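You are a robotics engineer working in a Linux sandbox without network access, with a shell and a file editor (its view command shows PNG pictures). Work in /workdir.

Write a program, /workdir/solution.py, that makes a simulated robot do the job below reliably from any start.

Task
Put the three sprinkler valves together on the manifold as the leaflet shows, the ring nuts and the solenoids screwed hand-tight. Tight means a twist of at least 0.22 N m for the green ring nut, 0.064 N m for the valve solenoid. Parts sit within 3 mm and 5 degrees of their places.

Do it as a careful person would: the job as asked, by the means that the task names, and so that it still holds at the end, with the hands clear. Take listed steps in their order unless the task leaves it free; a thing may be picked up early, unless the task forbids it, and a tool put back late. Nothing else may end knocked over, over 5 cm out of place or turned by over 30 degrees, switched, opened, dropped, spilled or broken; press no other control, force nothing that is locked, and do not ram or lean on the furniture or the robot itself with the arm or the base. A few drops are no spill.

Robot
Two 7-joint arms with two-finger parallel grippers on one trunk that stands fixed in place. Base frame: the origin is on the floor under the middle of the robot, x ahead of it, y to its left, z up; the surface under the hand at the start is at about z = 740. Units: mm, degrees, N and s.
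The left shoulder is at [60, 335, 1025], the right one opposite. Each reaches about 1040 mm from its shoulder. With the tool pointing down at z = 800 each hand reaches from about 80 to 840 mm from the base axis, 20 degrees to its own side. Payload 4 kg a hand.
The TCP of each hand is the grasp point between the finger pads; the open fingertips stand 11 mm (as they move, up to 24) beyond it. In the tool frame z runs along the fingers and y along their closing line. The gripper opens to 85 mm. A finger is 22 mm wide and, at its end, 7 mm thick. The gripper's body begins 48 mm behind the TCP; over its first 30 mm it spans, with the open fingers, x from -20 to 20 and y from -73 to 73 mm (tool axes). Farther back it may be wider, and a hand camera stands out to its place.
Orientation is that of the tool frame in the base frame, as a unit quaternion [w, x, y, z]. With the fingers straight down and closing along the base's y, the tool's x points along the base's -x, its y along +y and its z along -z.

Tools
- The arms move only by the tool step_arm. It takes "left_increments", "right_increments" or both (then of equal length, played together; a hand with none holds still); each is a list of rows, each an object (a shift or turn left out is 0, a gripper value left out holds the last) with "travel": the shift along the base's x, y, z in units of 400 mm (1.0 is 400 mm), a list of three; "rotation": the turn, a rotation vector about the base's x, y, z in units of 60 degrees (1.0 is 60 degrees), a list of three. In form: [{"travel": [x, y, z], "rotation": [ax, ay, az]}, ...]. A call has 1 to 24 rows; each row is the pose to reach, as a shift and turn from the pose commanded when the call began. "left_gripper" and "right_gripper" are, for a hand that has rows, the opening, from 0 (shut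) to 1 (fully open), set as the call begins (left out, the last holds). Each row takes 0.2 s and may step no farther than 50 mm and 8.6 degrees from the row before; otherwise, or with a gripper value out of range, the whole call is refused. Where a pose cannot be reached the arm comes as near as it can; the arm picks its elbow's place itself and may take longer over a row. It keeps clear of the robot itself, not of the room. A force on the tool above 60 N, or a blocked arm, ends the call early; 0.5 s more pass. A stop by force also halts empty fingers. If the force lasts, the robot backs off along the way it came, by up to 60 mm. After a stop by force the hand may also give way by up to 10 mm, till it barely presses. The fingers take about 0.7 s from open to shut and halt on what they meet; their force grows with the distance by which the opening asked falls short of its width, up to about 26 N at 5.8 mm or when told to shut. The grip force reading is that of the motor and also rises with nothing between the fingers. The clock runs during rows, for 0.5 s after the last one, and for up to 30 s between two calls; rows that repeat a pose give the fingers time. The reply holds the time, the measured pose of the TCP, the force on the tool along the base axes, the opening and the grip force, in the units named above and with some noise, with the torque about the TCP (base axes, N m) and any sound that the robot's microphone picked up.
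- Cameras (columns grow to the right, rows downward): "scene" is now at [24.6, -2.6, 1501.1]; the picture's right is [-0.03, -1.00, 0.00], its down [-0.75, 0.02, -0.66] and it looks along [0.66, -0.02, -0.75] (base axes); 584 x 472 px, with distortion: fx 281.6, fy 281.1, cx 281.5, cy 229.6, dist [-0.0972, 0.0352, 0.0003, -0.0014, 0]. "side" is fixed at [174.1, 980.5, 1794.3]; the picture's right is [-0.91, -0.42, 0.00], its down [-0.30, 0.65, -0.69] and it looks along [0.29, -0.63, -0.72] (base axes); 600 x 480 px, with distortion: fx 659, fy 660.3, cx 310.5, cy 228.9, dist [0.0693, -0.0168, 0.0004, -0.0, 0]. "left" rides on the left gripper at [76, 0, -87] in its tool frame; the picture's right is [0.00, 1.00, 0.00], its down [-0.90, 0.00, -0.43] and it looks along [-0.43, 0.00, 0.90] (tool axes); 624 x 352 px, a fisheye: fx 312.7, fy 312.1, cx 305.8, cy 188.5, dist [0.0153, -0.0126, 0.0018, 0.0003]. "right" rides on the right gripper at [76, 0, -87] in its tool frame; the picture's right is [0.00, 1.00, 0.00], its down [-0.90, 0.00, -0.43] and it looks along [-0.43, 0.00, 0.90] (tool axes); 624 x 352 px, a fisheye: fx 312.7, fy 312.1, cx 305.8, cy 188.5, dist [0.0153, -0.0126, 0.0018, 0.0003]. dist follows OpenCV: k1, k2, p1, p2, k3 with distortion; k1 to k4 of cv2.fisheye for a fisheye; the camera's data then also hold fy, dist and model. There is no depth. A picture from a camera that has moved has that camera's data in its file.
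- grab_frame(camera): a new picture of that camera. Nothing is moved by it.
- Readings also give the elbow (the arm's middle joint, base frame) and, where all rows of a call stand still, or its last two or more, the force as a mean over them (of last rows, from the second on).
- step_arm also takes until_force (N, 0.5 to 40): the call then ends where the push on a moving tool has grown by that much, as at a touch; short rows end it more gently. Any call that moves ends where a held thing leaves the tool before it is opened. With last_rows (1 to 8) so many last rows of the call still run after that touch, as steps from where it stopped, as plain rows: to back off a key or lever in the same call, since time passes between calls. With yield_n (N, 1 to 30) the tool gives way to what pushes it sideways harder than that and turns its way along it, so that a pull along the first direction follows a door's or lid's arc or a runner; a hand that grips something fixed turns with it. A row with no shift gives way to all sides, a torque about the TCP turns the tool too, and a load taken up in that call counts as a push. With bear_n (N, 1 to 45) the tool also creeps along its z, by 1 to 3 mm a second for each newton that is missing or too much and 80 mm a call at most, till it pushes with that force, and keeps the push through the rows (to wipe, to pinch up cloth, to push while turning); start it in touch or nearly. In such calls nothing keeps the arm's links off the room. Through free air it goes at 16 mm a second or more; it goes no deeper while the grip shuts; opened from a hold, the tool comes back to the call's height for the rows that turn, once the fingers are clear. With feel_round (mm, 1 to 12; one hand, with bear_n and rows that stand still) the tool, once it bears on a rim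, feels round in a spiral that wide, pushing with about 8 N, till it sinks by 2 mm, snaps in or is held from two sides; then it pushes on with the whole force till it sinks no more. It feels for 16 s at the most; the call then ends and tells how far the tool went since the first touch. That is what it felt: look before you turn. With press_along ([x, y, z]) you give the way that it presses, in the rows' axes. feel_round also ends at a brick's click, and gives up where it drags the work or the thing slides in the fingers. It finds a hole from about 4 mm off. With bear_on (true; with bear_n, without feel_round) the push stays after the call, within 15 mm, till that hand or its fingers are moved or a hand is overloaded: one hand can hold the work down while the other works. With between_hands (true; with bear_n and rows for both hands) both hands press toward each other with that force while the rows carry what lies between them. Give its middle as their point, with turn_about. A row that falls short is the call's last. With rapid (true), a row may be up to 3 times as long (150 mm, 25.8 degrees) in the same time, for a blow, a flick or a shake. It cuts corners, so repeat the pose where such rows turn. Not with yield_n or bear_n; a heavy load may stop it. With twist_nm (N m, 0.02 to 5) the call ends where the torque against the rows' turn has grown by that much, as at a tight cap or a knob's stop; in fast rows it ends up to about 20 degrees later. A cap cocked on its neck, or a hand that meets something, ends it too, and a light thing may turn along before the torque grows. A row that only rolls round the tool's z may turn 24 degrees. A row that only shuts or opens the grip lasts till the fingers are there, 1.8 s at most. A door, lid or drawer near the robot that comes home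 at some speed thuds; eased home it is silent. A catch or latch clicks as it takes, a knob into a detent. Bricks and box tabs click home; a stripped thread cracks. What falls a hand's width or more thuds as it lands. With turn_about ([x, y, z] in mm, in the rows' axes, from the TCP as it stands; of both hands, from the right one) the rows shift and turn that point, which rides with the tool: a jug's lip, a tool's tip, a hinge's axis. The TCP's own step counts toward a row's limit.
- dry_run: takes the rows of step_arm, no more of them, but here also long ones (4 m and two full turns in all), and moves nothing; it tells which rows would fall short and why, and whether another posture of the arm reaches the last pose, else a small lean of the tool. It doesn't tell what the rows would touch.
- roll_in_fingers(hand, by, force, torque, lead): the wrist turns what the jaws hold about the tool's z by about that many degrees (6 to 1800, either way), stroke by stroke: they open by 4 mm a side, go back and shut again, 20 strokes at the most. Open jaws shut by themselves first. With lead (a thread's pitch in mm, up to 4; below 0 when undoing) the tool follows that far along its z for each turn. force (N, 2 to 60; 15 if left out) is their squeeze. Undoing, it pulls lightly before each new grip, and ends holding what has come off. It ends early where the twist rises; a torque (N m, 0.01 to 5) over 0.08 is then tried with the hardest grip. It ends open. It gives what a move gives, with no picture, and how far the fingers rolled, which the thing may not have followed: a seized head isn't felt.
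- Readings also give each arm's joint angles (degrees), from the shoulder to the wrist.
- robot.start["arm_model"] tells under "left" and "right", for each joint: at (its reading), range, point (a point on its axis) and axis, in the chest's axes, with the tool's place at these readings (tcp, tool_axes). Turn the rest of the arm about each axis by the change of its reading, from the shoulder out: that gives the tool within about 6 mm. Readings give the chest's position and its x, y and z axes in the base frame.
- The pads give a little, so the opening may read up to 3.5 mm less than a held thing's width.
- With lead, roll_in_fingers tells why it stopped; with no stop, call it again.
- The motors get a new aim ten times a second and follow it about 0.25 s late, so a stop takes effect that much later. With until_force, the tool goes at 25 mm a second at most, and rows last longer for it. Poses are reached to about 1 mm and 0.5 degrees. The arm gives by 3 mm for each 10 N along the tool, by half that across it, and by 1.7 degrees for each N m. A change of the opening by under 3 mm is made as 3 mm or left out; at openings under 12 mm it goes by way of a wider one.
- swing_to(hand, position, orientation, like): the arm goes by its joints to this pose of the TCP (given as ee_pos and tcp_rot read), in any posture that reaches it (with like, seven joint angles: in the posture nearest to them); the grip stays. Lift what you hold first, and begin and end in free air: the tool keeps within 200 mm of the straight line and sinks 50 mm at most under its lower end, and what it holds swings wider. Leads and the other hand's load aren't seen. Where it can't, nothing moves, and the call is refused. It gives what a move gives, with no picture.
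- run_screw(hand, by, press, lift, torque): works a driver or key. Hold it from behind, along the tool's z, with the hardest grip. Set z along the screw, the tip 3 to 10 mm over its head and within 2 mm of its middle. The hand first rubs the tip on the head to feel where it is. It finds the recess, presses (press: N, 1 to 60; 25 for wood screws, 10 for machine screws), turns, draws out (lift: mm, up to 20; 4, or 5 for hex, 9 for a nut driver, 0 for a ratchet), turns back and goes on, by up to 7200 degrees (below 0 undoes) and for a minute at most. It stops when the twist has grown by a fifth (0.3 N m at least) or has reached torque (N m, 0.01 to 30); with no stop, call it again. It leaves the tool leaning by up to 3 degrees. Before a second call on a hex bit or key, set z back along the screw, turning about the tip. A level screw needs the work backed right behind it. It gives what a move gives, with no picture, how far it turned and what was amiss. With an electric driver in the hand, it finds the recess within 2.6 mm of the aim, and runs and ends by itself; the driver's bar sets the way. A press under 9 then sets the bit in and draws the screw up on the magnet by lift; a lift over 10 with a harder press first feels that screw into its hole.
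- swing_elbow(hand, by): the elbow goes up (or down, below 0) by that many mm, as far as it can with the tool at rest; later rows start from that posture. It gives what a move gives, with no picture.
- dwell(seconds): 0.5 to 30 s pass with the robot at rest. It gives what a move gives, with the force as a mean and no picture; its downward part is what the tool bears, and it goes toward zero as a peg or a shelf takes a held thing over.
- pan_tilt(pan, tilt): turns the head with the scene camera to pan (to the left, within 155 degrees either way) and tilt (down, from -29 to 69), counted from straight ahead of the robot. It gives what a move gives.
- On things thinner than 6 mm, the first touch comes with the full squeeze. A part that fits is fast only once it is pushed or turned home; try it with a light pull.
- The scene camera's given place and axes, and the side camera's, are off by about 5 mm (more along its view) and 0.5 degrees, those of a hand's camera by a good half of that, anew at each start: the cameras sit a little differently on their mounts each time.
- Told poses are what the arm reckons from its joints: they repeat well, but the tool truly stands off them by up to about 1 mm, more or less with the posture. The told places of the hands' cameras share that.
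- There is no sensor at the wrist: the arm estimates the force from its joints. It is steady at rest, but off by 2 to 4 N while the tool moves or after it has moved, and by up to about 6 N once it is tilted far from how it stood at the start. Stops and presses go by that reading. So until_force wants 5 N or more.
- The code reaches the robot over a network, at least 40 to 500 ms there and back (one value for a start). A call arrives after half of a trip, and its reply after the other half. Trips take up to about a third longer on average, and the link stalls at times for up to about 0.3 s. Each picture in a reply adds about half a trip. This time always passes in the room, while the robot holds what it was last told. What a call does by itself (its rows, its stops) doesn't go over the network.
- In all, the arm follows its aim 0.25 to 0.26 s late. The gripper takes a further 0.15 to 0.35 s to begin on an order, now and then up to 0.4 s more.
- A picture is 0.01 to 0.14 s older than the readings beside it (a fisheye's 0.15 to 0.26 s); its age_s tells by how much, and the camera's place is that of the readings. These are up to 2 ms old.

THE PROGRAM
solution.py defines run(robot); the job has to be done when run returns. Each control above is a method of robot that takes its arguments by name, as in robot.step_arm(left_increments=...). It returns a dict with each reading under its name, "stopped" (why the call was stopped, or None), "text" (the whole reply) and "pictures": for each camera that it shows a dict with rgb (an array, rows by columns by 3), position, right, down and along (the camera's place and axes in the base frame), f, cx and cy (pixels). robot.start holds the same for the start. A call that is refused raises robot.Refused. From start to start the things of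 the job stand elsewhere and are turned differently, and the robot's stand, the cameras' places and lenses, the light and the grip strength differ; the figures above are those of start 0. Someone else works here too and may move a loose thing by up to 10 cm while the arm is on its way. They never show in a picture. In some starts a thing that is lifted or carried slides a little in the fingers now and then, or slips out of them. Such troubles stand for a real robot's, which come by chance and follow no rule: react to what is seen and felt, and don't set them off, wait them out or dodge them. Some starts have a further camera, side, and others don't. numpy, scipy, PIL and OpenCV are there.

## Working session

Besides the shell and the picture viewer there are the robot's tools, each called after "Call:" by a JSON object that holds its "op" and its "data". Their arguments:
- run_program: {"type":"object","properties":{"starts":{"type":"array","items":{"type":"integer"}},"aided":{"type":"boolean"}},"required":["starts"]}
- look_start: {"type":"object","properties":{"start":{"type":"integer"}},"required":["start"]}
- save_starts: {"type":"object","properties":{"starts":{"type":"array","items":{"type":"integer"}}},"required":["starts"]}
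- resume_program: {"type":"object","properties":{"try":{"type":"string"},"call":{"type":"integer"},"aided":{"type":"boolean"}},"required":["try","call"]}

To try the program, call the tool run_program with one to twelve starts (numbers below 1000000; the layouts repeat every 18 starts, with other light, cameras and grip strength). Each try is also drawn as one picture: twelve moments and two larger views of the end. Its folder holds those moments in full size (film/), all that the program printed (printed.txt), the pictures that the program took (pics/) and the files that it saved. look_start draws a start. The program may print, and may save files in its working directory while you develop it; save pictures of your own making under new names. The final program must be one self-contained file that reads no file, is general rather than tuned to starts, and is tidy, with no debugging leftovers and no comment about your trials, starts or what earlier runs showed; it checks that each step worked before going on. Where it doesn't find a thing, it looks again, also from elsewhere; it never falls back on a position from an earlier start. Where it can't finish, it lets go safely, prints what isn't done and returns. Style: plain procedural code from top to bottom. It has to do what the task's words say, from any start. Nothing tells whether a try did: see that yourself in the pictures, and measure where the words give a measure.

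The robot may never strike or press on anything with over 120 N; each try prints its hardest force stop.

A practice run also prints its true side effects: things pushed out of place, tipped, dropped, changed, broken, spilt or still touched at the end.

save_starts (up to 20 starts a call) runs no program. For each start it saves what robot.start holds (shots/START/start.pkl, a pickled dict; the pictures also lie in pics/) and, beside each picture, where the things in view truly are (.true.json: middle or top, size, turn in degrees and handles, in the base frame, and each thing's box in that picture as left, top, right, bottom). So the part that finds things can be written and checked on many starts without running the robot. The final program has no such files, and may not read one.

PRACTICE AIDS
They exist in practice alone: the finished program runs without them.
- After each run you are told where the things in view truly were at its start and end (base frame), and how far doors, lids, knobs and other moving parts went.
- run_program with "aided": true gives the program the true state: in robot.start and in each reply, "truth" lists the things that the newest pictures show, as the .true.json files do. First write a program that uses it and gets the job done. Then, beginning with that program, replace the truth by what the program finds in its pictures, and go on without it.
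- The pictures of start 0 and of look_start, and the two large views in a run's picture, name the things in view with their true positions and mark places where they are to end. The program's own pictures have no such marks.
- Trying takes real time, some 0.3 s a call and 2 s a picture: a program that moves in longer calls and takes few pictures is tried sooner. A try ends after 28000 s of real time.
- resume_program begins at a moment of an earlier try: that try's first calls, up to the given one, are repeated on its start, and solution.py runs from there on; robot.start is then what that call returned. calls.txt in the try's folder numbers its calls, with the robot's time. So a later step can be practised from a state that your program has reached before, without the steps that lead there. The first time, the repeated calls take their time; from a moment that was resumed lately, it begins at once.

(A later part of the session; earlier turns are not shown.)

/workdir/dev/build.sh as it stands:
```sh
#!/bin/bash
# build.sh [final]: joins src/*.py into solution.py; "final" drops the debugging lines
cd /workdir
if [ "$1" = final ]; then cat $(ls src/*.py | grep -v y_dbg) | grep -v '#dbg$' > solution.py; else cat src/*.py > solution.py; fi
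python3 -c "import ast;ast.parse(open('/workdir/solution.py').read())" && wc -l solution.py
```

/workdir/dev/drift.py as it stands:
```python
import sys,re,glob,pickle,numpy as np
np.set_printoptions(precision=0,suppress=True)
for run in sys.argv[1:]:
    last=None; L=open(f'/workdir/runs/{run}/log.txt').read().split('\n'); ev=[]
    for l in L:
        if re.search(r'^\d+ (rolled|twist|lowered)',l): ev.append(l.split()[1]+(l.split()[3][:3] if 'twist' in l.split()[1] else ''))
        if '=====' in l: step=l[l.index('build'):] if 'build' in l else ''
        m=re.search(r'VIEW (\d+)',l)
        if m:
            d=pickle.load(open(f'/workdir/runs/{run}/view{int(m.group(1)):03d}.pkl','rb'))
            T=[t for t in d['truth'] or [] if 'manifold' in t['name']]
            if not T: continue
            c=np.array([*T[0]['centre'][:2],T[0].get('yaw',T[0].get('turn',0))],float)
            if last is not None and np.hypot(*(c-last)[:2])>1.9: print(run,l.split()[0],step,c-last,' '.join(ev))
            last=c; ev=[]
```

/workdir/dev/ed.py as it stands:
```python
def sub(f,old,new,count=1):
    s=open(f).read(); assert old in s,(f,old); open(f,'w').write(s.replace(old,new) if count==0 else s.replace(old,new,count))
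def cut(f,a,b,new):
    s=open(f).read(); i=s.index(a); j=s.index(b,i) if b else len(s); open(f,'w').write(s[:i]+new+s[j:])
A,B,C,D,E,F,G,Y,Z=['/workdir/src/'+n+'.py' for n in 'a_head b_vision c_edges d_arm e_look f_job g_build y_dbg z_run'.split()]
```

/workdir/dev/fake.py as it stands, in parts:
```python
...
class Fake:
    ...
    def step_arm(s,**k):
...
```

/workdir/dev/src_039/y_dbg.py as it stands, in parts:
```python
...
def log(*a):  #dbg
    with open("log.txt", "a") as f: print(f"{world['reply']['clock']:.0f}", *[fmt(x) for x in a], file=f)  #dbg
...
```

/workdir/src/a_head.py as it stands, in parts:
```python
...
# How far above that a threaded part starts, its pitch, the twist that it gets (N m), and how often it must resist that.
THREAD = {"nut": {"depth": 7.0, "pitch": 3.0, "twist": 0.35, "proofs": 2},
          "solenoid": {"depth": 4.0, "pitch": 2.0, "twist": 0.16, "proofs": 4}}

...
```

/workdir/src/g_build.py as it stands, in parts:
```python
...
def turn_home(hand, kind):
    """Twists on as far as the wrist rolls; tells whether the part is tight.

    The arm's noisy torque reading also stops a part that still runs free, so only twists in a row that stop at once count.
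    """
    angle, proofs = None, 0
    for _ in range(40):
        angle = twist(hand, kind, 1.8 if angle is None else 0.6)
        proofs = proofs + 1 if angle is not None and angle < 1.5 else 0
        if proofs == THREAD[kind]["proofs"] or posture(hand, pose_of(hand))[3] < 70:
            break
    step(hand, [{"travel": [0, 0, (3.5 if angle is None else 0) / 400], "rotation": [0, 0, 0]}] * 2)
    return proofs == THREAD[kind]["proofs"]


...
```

Call:
{"op": "run_program", "data": {"starts": [209,222,152,160,169,219,224,212,247,248,249,250], "aided": true}}

```text
start 209: the program ran to its end; ended at 1793 s after 881 calls; force stops 0; side effects: none; picture: runs/045_start209/film.png
truly, at the start (base frame, mm): sprinkler manifold middle [635.0, 76.0, 773.0], turned -90.0 degrees; valve diaphragm middle [516.0, 374.0, 753.0], turned -128.0 degrees; valve spring middle [522.0, 145.0, 749.0], turned 71.0 degrees; valve bonnet middle [497.0, -120.0, 756.0], turned 64.0 degrees; valve diaphragm middle [871.0, 364.0, 753.0], turned -5.0 degrees; valve spring middle [641.0, 284.0, 749.0], turned -156.0 degrees; valve bonnet middle [579.0, -161.0, 756.0], turned -50.0 degrees; valve diaphragm middle [595.0, 487.0, 753.0], turned 79.0 degrees; valve spring middle [763.0, 174.0, 749.0], turned 82.0 degrees; valve bonnet middle [760.0, -152.0, 756.0], turned 158.0 degrees; green ring nut middle [454.0, -210.0, 749.0], turned 19.0 degrees; valve solenoid middle [455.0, 368.0, 754.0], turned 12.0 degrees; green ring nut middle [495.0, -346.0, 749.0], turned 15.0 degrees; valve solenoid middle [550.0, 292.0, 754.0], turned 180.0 degrees; green ring nut middle [593.0, -269.0, 749.0], turned 72.0 degrees; valve solenoid middle [762.0, -43.0, 754.0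], turned -92.0 degrees
truly, at the end (base frame, mm): sprinkler manifold middle [636.0, 77.0, 773.0], turned -91.0 degrees; valve diaphragm middle [623.0, 173.0, 800.0], turned -160.0 degrees; valve spring middle [620.0, 78.0, 808.0], turned 71.0 degrees; valve bonnet middle [624.0, 172.0, 816.0], turned 92.0 degrees; valve diaphragm middle [619.0, -17.0, 800.0], turned -52.0 degrees; valve spring middle [624.0, 172.0, 808.0], turned -173.0 degrees; valve bonnet middle [621.0, 78.0, 816.0], turned -21.0 degrees; valve diaphragm middle [621.0, 78.0, 800.0], turned 33.0 degrees; valve spring middle [618.0, -17.0, 808.0], turned 44.0 degrees; valve bonnet middle [619.0, -17.0, 816.0], turned 172.0 degrees; green ring nut middle [623.0, 173.0, 805.0], turned -124.0 degrees; valve solenoid middle [624.0, 172.0, 849.0], turned 55.0 degrees; green ring nut middle [619.0, -17.0, 805.0], turned 125.0 degrees; valve solenoid middle [621.0, 78.0, 849.0], turned 116.0 degrees; green ring nut middle [621.0, 78.0, 805.0], turned -176.0 degrees; valve solenoid middle [619.0, -17.0, 849.0], turned -21.0 degrees
All three valves are built, and their ring nuts and solenoids are tight.

start 222: the program ran to its end; ended at 1915 s after 819 calls; force stops 0; side effects: none; picture: runs/045_start222/film.png
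truly, at the start (base frame, mm): sprinkler manifold middle [607.0, 245.0, 773.0], turned 77.0 degrees; valve diaphragm middle [634.0, 593.0, 753.0], turned 66.0 degrees; valve spring middle [460.0, 600.0, 749.0], turned 164.0 degrees; valve bonnet middle [552.0, 4.0, 756.0], turned 92.0 degrees; valve diaphragm middle [457.0, 461.0, 753.0], turned -170.0 degrees; valve spring middle [725.0, 503.0, 749.0], turned -124.0 degrees; valve bonnet middle [646.0, 3.0, 756.0], turned -59.0 degrees; valve diaphragm middle [550.0, 487.0, 753.0], turned -99.0 degrees; valve spring middle [698.0, 461.0, 749.0], turned 39.0 degrees; valve bonnet middle [391.0, 77.0, 756.0], turned -54.0 degrees; green ring nut middle [472.0, -12.0, 749.0], turned -63.0 degrees; valve solenoid middle [380.0, 416.0, 754.0], turned 14.0 degrees; green ring nut middle [516.0, -179.0, 749.0], turned -22.0 degrees; valve solenoid middle [405.0, 579.0, 754.0], turned -46.0 degrees; green ring nut middle [620.0, -89.0, 749.0], turned 77.0 degrees; valve solenoid middle [351.0, 289.0, 754.0], turned 178.0 degrees
truly, at the end (base frame, mm): sprinkler manifold middle [608.0, 247.0, 773.0], turned 77.0 degrees; valve diaphragm middle [645.0, 335.0, 800.0], turned 35.0 degrees; valve spring middle [644.0, 336.0, 808.0], turned 135.0 degrees; valve bonnet middle [602.0, 151.0, 816.0], turned 107.0 degrees; valve diaphragm middle [601.0, 151.0, 800.0], turned 160.0 degrees; valve spring middle [624.0, 243.0, 808.0], turned -156.0 degrees; valve bonnet middle [623.0, 243.0, 816.0], turned -46.0 degrees; valve diaphragm middle [623.0, 243.0, 800.0], turned -113.0 degrees; valve spring middle [602.0, 151.0, 808.0], turned 10.0 degrees; valve bonnet middle [645.0, 336.0, 816.0], turned -8.0 degrees; green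 ring nut middle [623.0, 243.0, 805.0], turned 80.0 degrees; valve solenoid middle [602.0, 151.0, 849.0], turned 48.0 degrees; green ring nut middle [644.0, 336.0, 805.0], turned -148.0 degrees; valve solenoid middle [623.0, 243.0, 849.0], turned 71.0 degrees; green ring nut middle [602.0, 151.0, 805.0], turned -95.0 degrees; valve solenoid middle [645.0, 336.0, 849.0], turned -79.0 degrees
All three valves are built, and their ring nuts and solenoids are tight.

start 152: the program ran to its end; ended at 1811 s after 820 calls; force stops 0; side effects: none; picture: runs/045_start152/film.png
truly, at the start (base frame, mm): sprinkler manifold middle [613.0, 102.0, 773.0], turned -84.0 degrees; valve diaphragm middle [685.0, 337.0, 753.0], turned 19.0 degrees; valve spring middle [474.0, 245.0, 749.0], turned 157.0 degrees; valve bonnet middle [498.0, -135.0, 756.0], turned -45.0 degrees; valve diaphragm middle [584.0, 351.0, 753.0], turned 136.0 degrees; valve spring middle [575.0, 428.0, 749.0], turned 90.0 degrees; valve bonnet middle [426.0, -232.0, 756.0], turned -121.0 degrees; valve diaphragm middle [816.0, 169.0, 753.0], turned -169.0 degrees; valve spring middle [738.0, 385.0, 749.0], turned 57.0 degrees; valve bonnet middle [660.0, -263.0, 756.0], turned 96.0 degrees; green ring nut middle [805.0, -112.0, 749.0], turned -2.0 degrees; valve solenoid middle [761.0, 168.0, 754.0], turned 6.0 degrees; green ring nut middle [775.0, 68.0, 749.0], turned 40.0 degrees; valve solenoid middle [453.0, 301.0, 754.0], turned -138.0 degrees; green ring nut middle [510.0, -315.0, 749.0], turned 179.0 degrees; valve solenoid middle [600.0, -162.0, 754.0], turned 56.0 degrees
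truly, at the end (base frame, mm): sprinkler manifold middle [614.0, 99.0, 773.0], turned -85.0 degrees; valve spring middle [608.0, 2.0, 808.0], turned 142.0 degrees; valve bonnet middle [591.0, 192.0, 816.0], turned -16.0 degrees; valve diaphragm middle [600.0, 98.0, 800.0], turned 106.0 degrees; valve spring middle [591.0, 192.0, 808.0], turned 60.0 degrees; valve bonnet middle [599.0, 97.0, 816.0], turned -76.0 degrees; valve diaphragm middle [608.0, 3.0, 800.0], turned 161.0 degrees; valve bonnet middle [608.0, 3.0, 816.0], turned 98.0 degrees; green ring nut middle [608.0, 3.0, 805.0], turned 111.0 degrees; valve solenoid middle [608.0, 3.0, 849.0], turned 80.0 degrees; green ring nut middle [599.0, 97.0, 805.0], turned -147.0 degrees; valve solenoid middle [599.0, 97.0, 849.0], turned 156.0 degrees; green ring nut middle [591.0, 192.0, 805.0], turned 128.0 degrees; valve solenoid middle [591.0, 192.0, 849.0], turned -24.0 degrees
All three valves are built, and their ring nuts and solenoids are tight.

start 160: the program ran to its end; ended at 1582 s after 710 calls; force stops 0; side effects: none; picture: runs/045_start160/film.png
truly, at the start (base frame, mm): sprinkler manifold middle [480.0, 200.0, 773.0], turned -90.0 degrees; valve diaphragm middle [562.0, 472.0, 753.0], turned 108.0 degrees; valve spring middle [555.0, 554.0, 749.0], turned 15.0 degrees; valve bonnet middle [613.0, 87.0, 756.0], turned 179.0 degrees; valve diaphragm middle [408.0, 423.0, 753.0], turned 172.0 degrees; valve spring middle [595.0, 289.0, 749.0], turned 178.0 degrees; valve bonnet middle [318.0, -26.0, 756.0], turned -40.0 degrees; valve diaphragm middle [328.0, 426.0, 753.0], turned 91.0 degrees; valve spring middle [265.0, 321.0, 749.0], turned -28.0 degrees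; valve bonnet middle [589.0, -129.0, 756.0], turned -142.0 degrees; green ring nut middle [359.0, -218.0, 749.0], turned -23.0 degrees; valve solenoid middle [371.0, 525.0, 754.0], turned -122.0 degrees; green ring nut middle [403.0, -38.0, 749.0], turned -69.0 degrees; valve solenoid middle [255.0, -33.0, 754.0], turned 71.0 degrees; green ring nut middle [544.0, -26.0, 749.0], turned 165.0 degrees; valve solenoid middle [356.0, 64.0, 754.0], turned 23.0 degrees
truly, at the end (base frame, mm): sprinkler manifold middle [481.0, 201.0, 773.0], turned -90.0 degrees; valve diaphragm middle [466.0, 201.0, 800.0], turned 79.0 degrees; valve spring middle [467.0, 296.0, 808.0], turned -18.0 degrees; valve bonnet middle [467.0, 295.0, 816.0], turned -166.0 degrees; valve diaphragm middle [466.0, 296.0, 800.0], turned 158.0 degrees; valve spring middle [466.0, 200.0, 808.0], turned 168.0 degrees; valve bonnet middle [466.0, 106.0, 816.0], turned -25.0 degrees; valve diaphragm middle [466.0, 106.0, 800.0], turned 64.0 degrees; valve spring middle [466.0, 106.0, 808.0], turned -29.0 degrees; valve bonnet middle [466.0, 201.0, 816.0], turned -128.0 degrees; green ring nut middle [465.0, 106.0, 805.0], turned 180.0 degrees; valve solenoid middle [467.0, 295.0, 849.0], turned -132.0 degrees; green ring nut middle [466.0, 296.0, 805.0], turned 149.0 degrees; valve solenoid middle [466.0, 106.0, 849.0], turned 71.0 degrees; green ring nut middle [466.0, 201.0, 805.0], turned -7.0 degrees; valve solenoid middle [466.0, 201.0, 849.0], turned 63.0 degrees
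All three valves are built, and their ring nuts and solenoids are tight.

start 169: the program ran to its end; ended at 1738 s after 823 calls; force stops 0; side effects: none; picture: runs/045_start169/film.png
truly, at the start (base frame, mm): sprinkler manifold middle [414.0, 148.0, 773.0], turned -93.0 degrees; valve diaphragm middle [446.0, 471.0, 753.0], turned 151.0 degrees; valve spring middle [589.0, 362.0, 749.0], turned 105.0 degrees; valve bonnet middle [501.0, -60.0, 756.0], turned 30.0 degrees; valve diaphragm middle [300.0, 369.0, 753.0], turned 107.0 degrees; valve spring middle [366.0, 451.0, 749.0], turned 50.0 degrees; valve bonnet middle [443.0, -263.0, 756.0], turned 164.0 degrees; valve diaphragm middle [231.0, 309.0, 753.0], turned 143.0 degrees; valve spring middle [726.0, 436.0, 749.0], turned 40.0 degrees; valve bonnet middle [475.0, 344.0, 756.0], turned -2.0 degrees; green ring nut middle [273.0, -228.0, 749.0], turned 82.0 degrees; valve solenoid middle [552.0, 150.0, 754.0], turned 93.0 degrees; green ring nut middle [439.0, -163.0, 749.0], turned 11.0 degrees; valve solenoid middle [207.0, -153.0, 754.0], turned 133.0 degrees; green ring nut middle [607.0, -105.0, 749.0], turned 66.0 degrees; valve solenoid middle [268.0, 29.0, 754.0], turned 22.0 degrees
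truly, at the end (base frame, mm): sprinkler manifold middle [410.0, 145.0, 773.0], turned -92.0 degrees; valve diaphragm middle [398.0, 241.0, 800.0], turned 110.0 degrees; valve bonnet middle [399.0, 241.0, 816.0], turned 68.0 degrees; valve diaphragm middle [395.0, 146.0, 800.0], turned 32.0 degrees; valve spring middle [395.0, 146.0, 808.0], turned 6.0 degrees; valve bonnet middle [392.0, 50.0, 816.0], turned -164.0 degrees; valve diaphragm middle [392.0, 51.0, 800.0], turned 114.0 degrees; valve spring middle [391.0, 51.0, 808.0], turned -4.0 degrees; valve bonnet middle [396.0, 145.0, 816.0], turned -46.0 degrees; green ring nut middle [392.0, 51.0, 805.0], turned -168.0 degrees; valve solenoid middle [396.0, 145.0, 849.0], turned 143.0 degrees; green ring nut middle [398.0, 241.0, 805.0], turned -141.0 degrees; valve solenoid middle [399.0, 241.0, 849.0], turned 54.0 degrees; green ring nut middle [395.0, 146.0, 805.0], turned -106.0 degrees; valve solenoid middle [392.0, 50.0, 849.0], turned 36.0 degrees; pipe elbow middle [800.0, -350.0, 764.0], turned -65.0 degrees
All three valves are built, and their ring nuts and solenoids are tight.

start 219: the program ran to its end; ended at 2088 s after 1028 calls; force stops 0; side effects: none; picture: runs/045_start219/film.png
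truly, at the start (base frame, mm): sprinkler manifold middle [465.0, 151.0, 773.0], turned -98.0 degrees; valve diaphragm middle [544.0, 523.0, 753.0], turned -91.0 degrees; valve spring middle [599.0, 224.0, 749.0], turned 53.0 degrees; valve bonnet middle [322.0, -214.0, 756.0], turned 89.0 degrees; valve diaphragm middle [370.0, 473.0, 753.0], turned -98.0 degrees; valve spring middle [355.0, 395.0, 749.0], turned 178.0 degrees; valve bonnet middle [323.0, -325.0, 756.0], turned 84.0 degrees; valve diaphragm middle [576.0, 388.0, 753.0], turned -55.0 degrees; valve spring middle [511.0, 430.0, 749.0], turned 14.0 degrees; valve bonnet middle [520.0, -132.0, 756.0], turned -95.0 degrees; green ring nut middle [428.0, -139.0, 749.0], turned -58.0 degrees; valve solenoid middle [218.0, 304.0, 754.0], turned 34.0 degrees; green ring nut middle [302.0, -127.0, 749.0], turned -57.0 degrees; valve solenoid middle [205.0, -131.0, 754.0], turned 176.0 degrees; green ring nut middle [559.0, -247.0, 749.0], turned 146.0 degrees; valve solenoid middle [315.0, 333.0, 754.0], turned -6.0 degrees
truly, at the end (base frame, mm): sprinkler manifold middle [467.0, 159.0, 773.0], turned -98.0 degrees; valve diaphragm middle [439.0, 67.0, 800.0], turned -150.0 degrees; valve spring middle [439.0, 67.0, 808.0], turned 116.0 degrees; valve bonnet middle [453.0, 161.0, 816.0], turned 151.0 degrees; valve diaphragm middle [466.0, 255.0, 800.0], turned -142.0 degrees; valve spring middle [453.0, 161.0, 808.0], turned 153.0 degrees; valve bonnet middle [439.0, 67.0, 816.0], turned 130.0 degrees; valve diaphragm middle [452.0, 161.0, 800.0], turned -88.0 degrees; valve spring middle [466.0, 255.0, 808.0], turned -22.0 degrees; valve bonnet middle [466.0, 255.0, 816.0], turned -67.0 degrees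; green ring nut middle [452.0, 161.0, 805.0], turned 145.0 degrees; valve solenoid middle [439.0, 67.0, 849.0], turned 45.0 degrees; green ring nut middle [465.0, 255.0, 805.0], turned 161.0 degrees; valve solenoid middle [466.0, 255.0, 849.0], turned 81.0 degrees; green ring nut middle [439.0, 67.0, 805.0], turned 66.0 degrees; valve solenoid middle [453.0, 161.0, 849.0], turned -116.0 degrees
All three valves are built, and their ring nuts and solenoids are tight.

start 224: the program ran to its end; ended at 1749 s after 862 calls; force stops 0; side effects: none; picture: runs/045_start224/film.png
truly, at the start (base frame, mm): sprinkler manifold middle [613.0, 102.0, 773.0], turned -84.0 degrees; valve diaphragm middle [685.0, 337.0, 753.0], turned 19.0 degrees; valve spring middle [474.0, 245.0, 749.0], turned 157.0 degrees; valve bonnet middle [498.0, -135.0, 756.0], turned -45.0 degrees; valve diaphragm middle [584.0, 351.0, 753.0], turned 136.0 degrees; valve spring middle [575.0, 428.0, 749.0], turned 90.0 degrees; valve bonnet middle [426.0, -232.0, 756.0], turned -121.0 degrees; valve diaphragm middle [816.0, 169.0, 753.0], turned -169.0 degrees; valve spring middle [738.0, 385.0, 749.0], turned 57.0 degrees; valve bonnet middle [660.0, -263.0, 756.0], turned 96.0 degrees; green ring nut middle [805.0, -112.0, 749.0], turned -2.0 degrees; valve solenoid middle [761.0, 168.0, 754.0], turned 6.0 degrees; green ring nut middle [775.0, 68.0, 749.0], turned 40.0 degrees; valve solenoid middle [453.0, 301.0, 754.0], turned -138.0 degrees; green ring nut middle [510.0, -315.0, 749.0], turned 179.0 degrees; valve solenoid middle [600.0, -162.0, 754.0], turned 56.0 degrees
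truly, at the end (base frame, mm): sprinkler manifold middle [613.0, 98.0, 773.0], turned -84.0 degrees; valve diaphragm middle [587.0, 190.0, 800.0], turned 3.0 degrees; valve spring middle [598.0, 95.0, 808.0], turned 156.0 degrees; valve bonnet middle [587.0, 190.0, 816.0], turned -14.0 degrees; valve diaphragm middle [598.0, 96.0, 800.0], turned 105.0 degrees; valve spring middle [587.0, 190.0, 808.0], turned 60.0 degrees; valve bonnet middle [597.0, 96.0, 816.0], turned -73.0 degrees; valve diaphragm middle [608.0, 1.0, 800.0], turned 175.0 degrees; valve spring middle [608.0, 1.0, 808.0], turned 25.0 degrees; valve bonnet middle [609.0, 2.0, 816.0], turned 97.0 degrees; green ring nut middle [608.0, 2.0, 805.0], turned 119.0 degrees; valve solenoid middle [609.0, 2.0, 849.0], turned 80.0 degrees; green ring nut middle [598.0, 96.0, 805.0], turned -147.0 degrees; valve solenoid middle [597.0, 96.0, 849.0], turned 109.0 degrees; green ring nut middle [587.0, 191.0, 805.0], turned 133.0 degrees; valve solenoid middle [587.0, 190.0, 849.0], turned -24.0 degrees
All three valves are built, and their ring nuts and solenoids are tight.

start 212: the program ran to its end; ended at 1979 s after 850 calls; force stops 0; side effects: none; picture: runs/045_start212/film.png
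truly, at the start (base frame, mm): sprinkler manifold middle [651.0, 49.0, 773.0], turned -103.0 degrees; valve diaphragm middle [695.0, 346.0, 753.0], turned -115.0 degrees; valve spring middle [521.0, 283.0, 749.0], turned -173.0 degrees; valve bonnet middle [498.0, -54.0, 756.0], turned 96.0 degrees; valve diaphragm middle [759.0, 260.0, 753.0], turned 65.0 degrees; valve spring middle [603.0, 400.0, 749.0], turned -6.0 degrees; valve bonnet middle [728.0, -199.0, 756.0], turned -149.0 degrees; valve diaphragm middle [576.0, 276.0, 753.0], turned 174.0 degrees; valve spring middle [787.0, 413.0, 749.0], turned 143.0 degrees; valve bonnet middle [650.0, -168.0, 756.0], turned -35.0 degrees; green ring nut middle [541.0, -202.0, 749.0], turned -60.0 degrees; valve solenoid middle [556.0, 484.0, 754.0], turned 167.0 degrees; green ring nut middle [420.0, -47.0, 749.0], turned -96.0 degrees; valve solenoid middle [454.0, 418.0, 754.0], turned 55.0 degrees; green ring nut middle [429.0, -151.0, 749.0], turned 89.0 degrees; valve solenoid middle [401.0, 0.0, 754.0], turned 57.0 degrees
truly, at the end (base frame, mm): sprinkler manifold middle [657.0, 47.0, 773.0], turned -103.0 degrees; valve spring middle [664.0, 142.0, 808.0], turned 173.0 degrees; valve bonnet middle [664.0, 143.0, 816.0], turned 125.0 degrees; valve diaphragm middle [642.0, 50.0, 800.0], turned 51.0 degrees; valve spring middle [642.0, 49.0, 808.0], turned -34.0 degrees; valve bonnet middle [643.0, 50.0, 816.0], turned -120.0 degrees; valve diaphragm middle [621.0, -42.0, 800.0], turned 145.0 degrees; valve bonnet middle [621.0, -42.0, 816.0], turned 10.0 degrees; green ring nut middle [621.0, -43.0, 805.0], turned 113.0 degrees; valve solenoid middle [643.0, 50.0, 849.0], turned 100.0 degrees; green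 ring nut middle [642.0, 50.0, 805.0], turned 95.0 degrees; valve solenoid middle [664.0, 143.0, 849.0], turned 84.0 degrees; green ring nut middle [664.0, 143.0, 805.0], turned -69.0 degrees; valve solenoid middle [621.0, -42.0, 849.0], turned -18.0 degrees
All three valves are built, and their ring nuts and solenoids are tight.

start 247: the program ran to its end; ended at 1502 s after 725 calls; force stops 0; side effects: none; picture: runs/045_start247/film.png
truly, at the start (base frame, mm): sprinkler manifold middle [530.0, 200.0, 773.0], turned -90.0 degrees; valve diaphragm middle [557.0, 425.0, 753.0], turned -44.0 degrees; valve spring middle [657.0, 234.0, 749.0], turned -8.0 degrees; valve bonnet middle [339.0, 59.0, 756.0], turned -162.0 degrees; valve diaphragm middle [391.0, 354.0, 753.0], turned 26.0 degrees; valve spring middle [753.0, 406.0, 749.0], turned -128.0 degrees; valve bonnet middle [601.0, -31.0, 756.0], turned -161.0 degrees; valve diaphragm middle [505.0, 584.0, 753.0], turned 91.0 degrees; valve spring middle [432.0, 429.0, 749.0], turned -160.0 degrees; valve bonnet middle [644.0, -168.0, 756.0], turned 26.0 degrees; green ring nut middle [456.0, -6.0, 749.0], turned -118.0 degrees; valve solenoid middle [426.0, 485.0, 754.0], turned -105.0 degrees; green ring nut middle [472.0, -119.0, 749.0], turned 40.0 degrees; valve solenoid middle [420.0, 174.0, 754.0], turned 95.0 degrees; green ring nut middle [358.0, -63.0, 749.0], turned 80.0 degrees; valve solenoid middle [357.0, -144.0, 754.0], turned 122.0 degrees
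truly, at the end (base frame, mm): sprinkler manifold middle [528.0, 199.0, 773.0], turned -90.0 degrees; valve diaphragm middle [513.0, 199.0, 800.0], turned -74.0 degrees; valve spring middle [513.0, 294.0, 808.0], turned -9.0 degrees; valve bonnet middle [512.0, 200.0, 816.0], turned -149.0 degrees; valve diaphragm middle [513.0, 294.0, 800.0], turned 11.0 degrees; valve spring middle [513.0, 104.0, 808.0], turned 137.0 degrees; valve bonnet middle [513.0, 294.0, 816.0], turned -134.0 degrees; valve diaphragm middle [513.0, 104.0, 800.0], turned 31.0 degrees; valve spring middle [513.0, 199.0, 808.0], turned 157.0 degrees; valve bonnet middle [512.0, 104.0, 816.0], turned 58.0 degrees; green ring nut middle [512.0, 104.0, 805.0], turned 72.0 degrees; valve solenoid middle [512.0, 200.0, 849.0], turned -63.0 degrees; green ring nut middle [513.0, 294.0, 805.0], turned -101.0 degrees; valve solenoid middle [512.0, 104.0, 849.0], turned 65.0 degrees; green ring nut middle [513.0, 199.0, 805.0], turned -76.0 degrees; valve solenoid middle [513.0, 294.0, 849.0], turned 75.0 degrees
All three valves are built, and their ring nuts and solenoids are tight.

start 248: the program ran to its end; ended at 1848 s after 779 calls; force stops 0; side effects: none; picture: runs/045_start248/film.png
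truly, at the start (base frame, mm): sprinkler manifold middle [651.0, 49.0, 773.0], turned -103.0 degrees; valve diaphragm middle [695.0, 346.0, 753.0], turned -115.0 degrees; valve spring middle [521.0, 283.0, 749.0], turned -173.0 degrees; valve bonnet middle [498.0, -55.0, 756.0], turned 96.0 degrees; valve diaphragm middle [760.0, 260.0, 753.0], turned 65.0 degrees; valve spring middle [603.0, 400.0, 749.0], turned -6.0 degrees; valve bonnet middle [728.0, -200.0, 756.0], turned -149.0 degrees; valve diaphragm middle [576.0, 276.0, 753.0], turned 174.0 degrees; valve spring middle [787.0, 412.0, 749.0], turned 143.0 degrees; valve bonnet middle [650.0, -168.0, 756.0], turned -35.0 degrees; green ring nut middle [541.0, -202.0, 749.0], turned -60.0 degrees; valve solenoid middle [556.0, 484.0, 754.0], turned 167.0 degrees; green ring nut middle [420.0, -47.0, 749.0], turned -96.0 degrees; valve solenoid middle [455.0, 418.0, 754.0], turned 55.0 degrees; green ring nut middle [429.0, -152.0, 749.0], turned 89.0 degrees; valve solenoid middle [401.0, 0.0, 754.0], turned 57.0 degrees
truly, at the end (base frame, mm): sprinkler manifold middle [677.0, 48.0, 773.0], turned -111.0 degrees; valve diaphragm middle [697.0, 142.0, 800.0], turned -139.0 degrees; valve bonnet middle [698.0, 142.0, 816.0], turned 118.0 degrees; valve diaphragm middle [663.0, 53.0, 800.0], turned 44.0 degrees; valve spring middle [663.0, 53.0, 808.0], turned -38.0 degrees; valve bonnet middle [664.0, 54.0, 816.0], turned -144.0 degrees; valve diaphragm middle [629.0, -35.0, 800.0], turned 139.0 degrees; valve spring middle [629.0, -35.0, 808.0], turned 90.0 degrees; valve bonnet middle [629.0, -35.0, 816.0], turned -31.0 degrees; green ring nut middle [629.0, -35.0, 805.0], turned 127.0 degrees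; valve solenoid middle [664.0, 54.0, 849.0], turned 100.0 degrees; green ring nut middle [663.0, 54.0, 805.0], turned 91.0 degrees; valve solenoid middle [698.0, 142.0, 849.0], turned 82.0 degrees; green ring nut middle [697.0, 142.0, 805.0], turned -72.0 degrees; valve solenoid middle [629.0, -35.0, 849.0], turned -11.0 degrees
All three valves are built, and their ring nuts and solenoids are tight.

start 249: the program ran to its end; ended at 1945 s after 896 calls; force stops 0; side effects: none; picture: runs/045_start249/film.png
truly, at the start (base frame, mm): sprinkler manifold middle [439.0, 176.0, 773.0], turned -106.0 degrees; valve diaphragm middle [253.0, 480.0, 753.0], turned -104.0 degrees; valve spring middle [255.0, 384.0, 749.0], turned -20.0 degrees; valve bonnet middle [656.0, -161.0, 756.0], turned -127.0 degrees; valve diaphragm middle [534.0, 401.0, 753.0], turned -100.0 degrees; valve spring middle [269.0, 279.0, 749.0], turned -6.0 degrees; valve bonnet middle [289.0, -79.0, 756.0], turned -166.0 degrees; valve diaphragm middle [426.0, 453.0, 753.0], turned 179.0 degrees; valve spring middle [421.0, 543.0, 749.0], turned 113.0 degrees; valve bonnet middle [480.0, -221.0, 756.0], turned -96.0 degrees; green ring nut middle [265.0, -218.0, 749.0], turned -73.0 degrees; valve solenoid middle [227.0, 228.0, 754.0], turned 1.0 degrees; green ring nut middle [457.0, -96.0, 749.0], turned 15.0 degrees; valve solenoid middle [311.0, 484.0, 754.0], turned 120.0 degrees; green ring nut middle [577.0, -65.0, 749.0], turned -72.0 degrees; valve solenoid middle [233.0, 64.0, 754.0], turned -179.0 degrees
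truly, at the end (base frame, mm): sprinkler manifold middle [441.0, 180.0, 773.0], turned -108.0 degrees; valve diaphragm middle [398.0, 94.0, 800.0], turned 176.0 degrees; valve spring middle [397.0, 94.0, 808.0], turned -99.0 degrees; valve bonnet middle [426.0, 185.0, 816.0], turned -86.0 degrees; valve diaphragm middle [455.0, 276.0, 800.0], turned -118.0 degrees; valve spring middle [426.0, 185.0, 808.0], turned -40.0 degrees; valve bonnet middle [455.0, 276.0, 816.0], turned -124.0 degrees; valve diaphragm middle [427.0, 185.0, 800.0], turned 133.0 degrees; valve spring middle [455.0, 276.0, 808.0], turned 64.0 degrees; valve bonnet middle [398.0, 95.0, 816.0], turned -67.0 degrees; green ring nut middle [398.0, 94.0, 805.0], turned 131.0 degrees; valve solenoid middle [426.0, 185.0, 849.0], turned 92.0 degrees; green ring nut middle [455.0, 276.0, 805.0], turned -177.0 degrees; valve solenoid middle [455.0, 276.0, 849.0], turned 33.0 degrees; green ring nut middle [426.0, 185.0, 805.0], turned 124.0 degrees; valve solenoid middle [398.0, 95.0, 849.0], turned 79.0 degrees
All three valves are built, and their ring nuts and solenoids are tight.

start 250: the program ran to its end; ended at 1491 s after 700 calls; force stops 0; side effects: none; picture: runs/045_start250/film.png
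truly, at the start (base frame, mm): sprinkler manifold middle [480.0, 200.0, 773.0], turned -90.0 degrees; valve diaphragm middle [562.0, 472.0, 753.0], turned 108.0 degrees; valve spring middle [555.0, 554.0, 749.0], turned 15.0 degrees; valve bonnet middle [613.0, 87.0, 756.0], turned 179.0 degrees; valve diaphragm middle [408.0, 423.0, 753.0], turned 172.0 degrees; valve spring middle [595.0, 289.0, 749.0], turned 178.0 degrees; valve bonnet middle [318.0, -26.0, 756.0], turned -40.0 degrees; valve diaphragm middle [328.0, 426.0, 753.0], turned 91.0 degrees; valve spring middle [265.0, 321.0, 749.0], turned -28.0 degrees; valve bonnet middle [589.0, -129.0, 756.0], turned -142.0 degrees; green ring nut middle [359.0, -218.0, 749.0], turned -23.0 degrees; valve solenoid middle [371.0, 525.0, 754.0], turned -122.0 degrees; green ring nut middle [403.0, -38.0, 749.0], turned -69.0 degrees; valve solenoid middle [255.0, -33.0, 754.0], turned 71.0 degrees; green ring nut middle [544.0, -26.0, 749.0], turned 165.0 degrees; valve solenoid middle [356.0, 64.0, 754.0], turned 23.0 degrees
truly, at the end (base frame, mm): sprinkler manifold middle [480.0, 202.0, 773.0], turned -90.0 degrees; valve diaphragm middle [466.0, 202.0, 800.0], turned 78.0 degrees; valve spring middle [465.0, 298.0, 808.0], turned -19.0 degrees; valve bonnet middle [465.0, 202.0, 816.0], turned -176.0 degrees; valve diaphragm middle [465.0, 297.0, 800.0], turned 156.0 degrees; valve spring middle [466.0, 202.0, 808.0], turned 164.0 degrees; valve bonnet middle [465.0, 107.0, 816.0], turned -25.0 degrees; valve diaphragm middle [466.0, 107.0, 800.0], turned 47.0 degrees; valve spring middle [466.0, 107.0, 808.0], turned -28.0 degrees; valve bonnet middle [465.0, 297.0, 816.0], turned -111.0 degrees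; green ring nut middle [466.0, 107.0, 805.0], turned -179.0 degrees; valve solenoid middle [465.0, 297.0, 849.0], turned -133.0 degrees; green ring nut middle [465.0, 202.0, 805.0], turned 132.0 degrees; valve solenoid middle [465.0, 107.0, 849.0], turned 71.0 degrees; green ring nut middle [465.0, 297.0, 805.0], turned 10.0 degrees; valve solenoid middle [465.0, 202.0, 849.0], turned 63.0 degrees
All three valves are built, and their ring nuts and solenoids are tight.
```

```bash
cd /workdir && cp -r src dev/src_045 && cat > dev/tw3.py <<'EOF'
import glob,re,sys
for f in sorted(glob.glob(f'/workdir/runs/{sys.argv[1]}_*/log.txt')):
    cur=[];S=[]
    for l in open(f):
        w=l.split()
        if re.match(r'\d+ rolled',l): rolled=l.split('fingers rolled:')[1].split()[0]
        if re.match(r'\d+ twist (nut|solenoid)',l): cur.append((float(w[3]),'torque' in l,float(w[5]),w[2]))
        elif cur and re.match(r'\d+ VIEW',l): S.append((rolled,cur)); cur=[]
    for rolled,s in S:
        print(f.split('/')[3][4:],s[0][3][:3],f"{float(rolled)+sum(x[0] for x in s):.0f} dz {s[-1][2]-s[0][2]:.1f} |",' '.join(f"{x[0]:.0f}{'S' if x[1] else ''}" for x in s))
EOF
python3 dev/tw3.py 045 | sort -k2,2 -k3,3n; python3 dev/drift.py 045_start248 2>&1 | tail -30 | cut -c1-200
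```

```text
start152 nut 904 dz -4.3 | 43 43 43 43 10S 0S 1S
start222 nut 904 dz -2.5 | 43 44 43 43 10S 1S 0S
start248 nut 904 dz -3.2 | 43 43 43 43 11S 0S 0S
start160 nut 906 dz -3.4 | 43 43 43 43 13S -0S 1S
start209 nut 906 dz -1.4 | 43 43 43 43 12S 1S 0S
start250 nut 906 dz -2.0 | 43 43 43 44 13S 0S 0S
start250 nut 906 dz -2.5 | 43 43 43 43 13S 0S 0S
start209 nut 907 dz -1.6 | 43 43 44 43 13S 0S 1S
start209 nut 907 dz -2.3 | 43 43 43 43 13S 2S 0S 0S
start212 nut 907 dz -2.2 | 43 43 43 44 14S 0S 1S
start219 nut 907 dz -1.8 | 43 43 43 43 13S 0S 0S
start247 nut 907 dz -4.2 | 43 43 43 43 12S 1S 0S
start152 nut 908 dz -5.3 | 43 43 43 43 14S 0S 1S
start212 nut 908 dz -1.7 | 43 39S 14 43 43 4S 0S 1S
start248 nut 909 dz -2.0 | 43 43 43 44 12S 2S 2S 0S 0S
start160 nut 910 dz -1.7 | 43 43 43 43 11S 5S 1S 0S
start219 nut 910 dz -3.0 | 43 43 43 43 16S 0S 1S
start212 nut 912 dz -2.4 | 43 43 43 43 18S 1S 0S
start224 nut 913 dz -4.0 | 43 43 43 43 20S 1S 0S
start247 nut 913 dz -2.2 | 43 43 43 43 19S 1S 0S
start250 nut 913 dz -3.5 | 10S 14 43 43 43 32S 1S 4S 1S 1S
start169 nut 916 dz -4.4 | 43 43 43 43 23S 0S 0S
start224 nut 916 dz -4.9 | 43 43 43 43 12S 2S 7S 1S 1S
start160 nut 917 dz -6.5 | 43 43 43 43 11S 4S 7S 2S 0S 0S
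start222 nut 917 dz -7.2 | 43 43 43 43 24S 0S 0S
start249 nut 917 dz -4.8 | 43 44 43 43 15S 1S 7S 0S 0S
start224 nut 918 dz -5.0 | 43 43 44 43 23S 1S 1S
start249 nut 919 dz -7.1 | 43 43 43 43 13S 1S 10S 2S 0S 0S
start152 nut 921 dz -8.1 | 43 43 43 43 17S 11S 0S 0S
start169 nut 921 dz -6.0 | 43 43 43 43 15S 1S 12S 0S 0S
start247 nut 921 dz -11.5 | 43 43 43 43 15S 13S 0S 0S
start249 nut 939 dz -4.2 | 43 43 44 43 43 4S 0S 0S
start248 nut 951 dz -12.3 | 43 43 43 43 11S 2S 13 32S 0S 0S
start222 nut 976 dz -0.7 | 43 43 43 43 43 20S 14 6S -0S 0S
start169 nut 1000 dz 0.7 | 43 43 43 43 43 43 20S 1S 0S
start219 nut 1524 dz -5.4 | 43 43 43 43 43 4S 14 43 43 43 43 43 43 43 43 43 43 43 43 44 43 43 24S 1S 12S 3S 0S 0S
start209 sol 720 dz -0.8 | 13S 14 43 38S 1S 1S 0S 8S 0S 0S 0S 0S
start219 sol 720 dz -0.7 | 6S 14 43 16S 14 23S 0S 1S 2S 0S -0S 0S 0S
start249 sol 720 dz -0.5 | 43 43 20S 14S 0S 0S 0S 0S
start169 sol 721 dz -0.6 | 39S 2S 15 43 7S 1S 13S 0S 0S 0S 0S
start209 sol 721 dz -0.7 | 43 43 1S 2S 7S 14 1S 8S 0S 0S 0S 0S
start222 sol 721 dz -0.7 | 13S 14 43 43 6S 1S 0S 1S 0S
start247 sol 721 dz -0.9 | 43 43 30S 3S 1S 0S 1S 0S
start250 sol 721 dz -0.3 | 43 36S 14 9S 4S 1S 13S 0S 0S 0S 0S
start169 sol 722 dz -0.5 | 43 6S 14 2S 15 2S 8S 14 3S 3S 1S 2S 8S 0S 0S 0S 0S
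start209 sol 722 dz -0.7 | 43 21S 14 42S 1S 0S 0S 0S
start219 sol 722 dz -0.8 | 13S 14 43 1S 14 34S 1S 0S 0S 0S
start224 sol 722 dz -0.5 | 43 43 21S 2S 11S 0S 1S 0S 0S
start224 sol 722 dz -0.8 | 43S 15 32S 14 14S 3S 0S 0S 0S 0S
start248 sol 722 dz -0.7 | 43 3S 14 12S 14 34S 1S 0S 0S 0S
start249 sol 722 dz -0.7 | 17S 14 43 43 4S 1S 0S 0S 0S
start250 sol 722 dz -0.8 | 6S 14 43 43 15S 0S 0S 0S 0S
start152 sol 723 dz -0.8 | 43 43 35S 1S 0S 0S 0S
start219 sol 723 dz -0.7 | 43 43 26S 2S 2S 4S 0S 0S 1S 0S
start224 sol 723 dz -0.8 | 22S 14 13S 6S 14 43S 1S 7S 2S 0S 0S 0S 1S
start248 sol 723 dz -1.5 | 34S 15 43 29S 1S 1S 0S 1S
start250 sol 723 dz -0.5 | 43 43 5S 9S 14 7S 1S 0S 0S 0S
start152 sol 724 dz -1.1 | 43 43 27S 0S 3S 0S 0S 5S 0S 1S 0S 0S
start212 sol 724 dz -0.6 | 43 43 5S 10S 14 6S 1S 0S 0S 0S
start249 sol 724 dz -1.1 | 43 43 9S 14 12S 1S 0S 0S 0S
start160 sol 725 dz -1.2 | 7S 3S 14 43 32S 14 8S 2S 0S 1S 0S 0S
start247 sol 725 dz -0.6 | 43 43 37S 1S 0S 0S 0S
start248 sol 725 dz -0.8 | 40S 14 16S 14 36S 2S 1S 1S 0S 0S
start222 sol 726 dz -1.3 | 43 12S 14 8S 14 11S 14 7S 1S 0S 0S 0S
start152 sol 728 dz -1.2 | 43 11S 14 43S 8S 2S 4S 1S 0S 1S 0S
start212 sol 728 dz -1.4 | 13S 15 2S 14 43 18S 4S 14 5S 0S 0S 0S 0S
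start160 sol 729 dz -1.7 | 6S 14 11S 2S 14 43 17S 5S 10S 1S 3S 0S 2S 0S 0S 0S 0S
start212 sol 729 dz -0.9 | 43 43 10S 11S 14 6S 1S 0S 0S 0S
start247 sol 729 dz -2.1 | 43 43 40S 1S 0S 0S 0S
start222 sol 731 dz -1.8 | 7S 14 43 4S 14 43 4S 0S 1S 0S 0S
start160 sol 734 dz -2.0 | 40S 3S 15 43S 14 18S 1S 0S 0S 0S
start169 sol 942 dz -0.4 | 43 43 43 43 43 43 43 22S 14 3S 0S 0S 0S 0S
045_start248 310 build nut 0 [0. 3. 0.] lowered rolled
045_start248 374 build nut 0 [ 4.  0. -1.] twist43. twist43. twist42. twist43. twist12. twist1.7 twist1.7 twist0.3 twist0.2
045_start248 512 build solenoid 0 [-2.  0.  0.] lowered rolled
045_start248 576 build solenoid 0 [ 2.  0. -1.] twist39. twist14. twist16. twist14. twist36. twist2.3 twist0.5 twist0.6 twist0.2 twist0.3
045_start248 619 build diaphragm 1 [0. 2. 0.] lowered
045_start248 1139 build nut 1 [2. 0. 0.] lowered rolled
045_start248 1348 build nut 2 [2. 0. 0.] lowered rolled
045_start248 1428 build nut 2 [16. -8. -6.] twist43. twist43. twist42. twist43. twist11. twist2.4 twist13. twist31. twist0.0 twist0.0
```

```bash
cd /workdir && grep -E "^14[0-3][0-9] twist" runs/045_start248/log.txt | cut -c1-70; grep -E " (14[01][0-9]|142[0-9])\.[0-9] s" runs/045_start248/calls.txt | tr '\n' ';'; cat > solution.py <<'EOF'
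import numpy as np
from scipy.spatial.transform import Rotation
def run(robot):
    r = robot.start
    h = min(("left", "right"), key=lambda s: r[f"{s}_ee_pos"][2])
    def yaw(r):
        m = Rotation.from_quat(np.roll(r[f"{h}_tcp_rot"], -1)).as_matrix()
        return np.degrees(np.arctan2(m[1, 1], m[0, 1]))
    S = {"y": yaw(r)}
    print("grip", r[h + "_finger_force"], "z", r[h + "_ee_pos"][2])
    def go(n, pace, hold=0, **k):
        R = [{"travel": [0, 0, 0], "rotation": [0, 0, -i * pace / 60]} for i in range(1, n + 1)]
        r = robot.step_arm(**{f"{h}_increments": R + R[-1:] * hold}, bear_n=12, **k)
        y = yaw(r); d = (S["y"] - y + 180) % 360 - 180; S["y"] = y
        return d, r
    for t in (0.27,) * 2:
        out = []
        for _ in range(8):
            d, r = go(24, 0.6, twist_nm=t)
            out.append(f"{d:.1f}" + ("S" + r["stopped"].split()[3] if r["stopped"] else ""))
        print(t, " ".join(out), "z", r[h + "_ee_pos"][2])
    for rep in range(3):
        out = []
        for _ in range(5):
            d, r = go(1, 0.4, 4)
            out.append(f"{d:.1f}:{r[h + '_ft_torque'][2]:.2f}")
        print("steps of 0.4", " ".join(out))
        go(1, -1.2, 3)
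EOF
```

```text
1400 twist nut 2.43 z 815.50 [-0.06  0.26  0.17] stopped in row 6 (lef
1406 twist nut 13.31 z 811.90 [-0.05  0.51  0.49] 
1412 twist nut 31.80 z 806.20 [-0.35 -0.26  0.01] stopped in row 19 (l
1414 twist nut 0.00 z 806.20 [0.38 0.48 0.08] stopped in row 3 (left h
1415 twist nut 0.00 z 806.30 [0.43 0.61 0.08] stopped in row 3 (left h
613 1406.3 s step_arm;614 1412.2 s step_arm;615 1413.6 s step_arm;616 1414.9 s step_arm;617 1416.1 s step_arm;618 1418.1 s step_arm;619 1420.1 s step_arm;620 1420.5 s dry_run;621 1420.8 s dry_run;622 1426.0 s step_arm;623 1426.3 s dry_run;624 1428.5 s step_arm;625 1428.8 s grab_frame;
```

Call:
{"op": "resume_program", "data": {"try": "045_start248", "call": 611, "aided": false}}

```text
start 248: the program ran to its end; ended at 1457 s after 34 calls; force stops 0; side effects: valve ring is still touched; picture: runs/046_start248/film.png
truly, at the start (base frame, mm): sprinkler manifold middle [651.0, 49.0, 773.0], turned -103.0 degrees; valve diaphragm middle [695.0, 346.0, 753.0], turned -115.0 degrees; valve spring middle [521.0, 283.0, 749.0], turned -173.0 degrees; valve bonnet middle [498.0, -55.0, 756.0], turned 96.0 degrees; valve diaphragm middle [760.0, 260.0, 753.0], turned 65.0 degrees; valve spring middle [603.0, 400.0, 749.0], turned -6.0 degrees; valve bonnet middle [728.0, -200.0, 756.0], turned -149.0 degrees; valve diaphragm middle [576.0, 276.0, 753.0], turned 174.0 degrees; valve spring middle [787.0, 412.0, 749.0], turned 143.0 degrees; valve bonnet middle [650.0, -168.0, 756.0], turned -35.0 degrees; green ring nut middle [541.0, -202.0, 749.0], turned -60.0 degrees; valve solenoid middle [556.0, 484.0, 754.0], turned 167.0 degrees; green ring nut middle [420.0, -47.0, 749.0], turned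 -96.0 degrees; valve solenoid middle [455.0, 418.0, 754.0], turned 55.0 degrees; green ring nut middle [429.0, -152.0, 749.0], turned 89.0 degrees; valve solenoid middle [401.0, 0.0, 754.0], turned 57.0 degrees
truly, at the end (base frame, mm): sprinkler manifold middle [663.0, 54.0, 773.0], turned -104.0 degrees; valve diaphragm middle [671.0, 150.0, 800.0], turned -132.0 degrees; valve spring middle [672.0, 151.0, 808.0], turned 167.0 degrees; valve bonnet middle [672.0, 150.0, 816.0], turned 124.0 degrees; valve diaphragm middle [648.0, 59.0, 800.0], turned 51.0 degrees; valve spring middle [648.0, 58.0, 808.0], turned -31.0 degrees; valve bonnet middle [649.0, 58.0, 816.0], turned -136.0 degrees; valve diaphragm middle [625.0, -34.0, 800.0], turned 146.0 degrees; valve spring middle [625.0, -33.0, 808.0], turned 96.0 degrees; valve bonnet middle [625.0, -34.0, 816.0], turned -25.0 degrees; green ring nut middle [625.0, -34.0, 805.0], turned 134.0 degrees; valve solenoid middle [556.0, 484.0, 754.0], turned 167.0 degrees; green ring nut middle [648.0, 58.0, 805.0], turned 98.0 degrees; valve solenoid middle [672.0, 150.0, 849.0], turned 89.0 degrees; green ring nut middle [671.0, 150.0, 805.0], turned -65.0 degrees; valve solenoid middle [402.0, 2.0, 754.0], turned 58.0 degrees
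grip 21.7 z 815.6
0.27 2.6S7 0.3S3 0.5S3 0.3S3 0.5S3 0.3S4 9.1S17 0.2S3 z 812.2
0.27 0.2S3 0.2S3 0.3S3 0.2S3 0.1S3 0.1S3 0.2S3 0.1S3 z 811.1
steps of 0.4 0.1:0.34 -0.0:0.24 0.4:0.38 0.4:0.44 0.3:0.43
steps of 0.4 -0.3:0.05 0.2:0.30 0.3:0.43 0.3:0.45 0.4:0.43
steps of 0.4 -0.0:0.25 0.2:0.21 0.2:0.38 0.3:0.42 0.3:0.33
```

```bash
cd /workdir && python3 - <<'EOF'
exec(open('/workdir/dev/ed.py').read())
sub(A,'"twist": 0.35, "proofs": 2}','"twist": 0.27, "proofs": 4}')
sub(A,'"twist": 0.16, "proofs": 4}','"twist": 0.16, "proofs": 8}')
sub(G,'''    for _ in range(40):
        angle''','''    for _ in range(60):
        angle''')
EOF
bash dev/build.sh
```

```text
1685 solution.py
```

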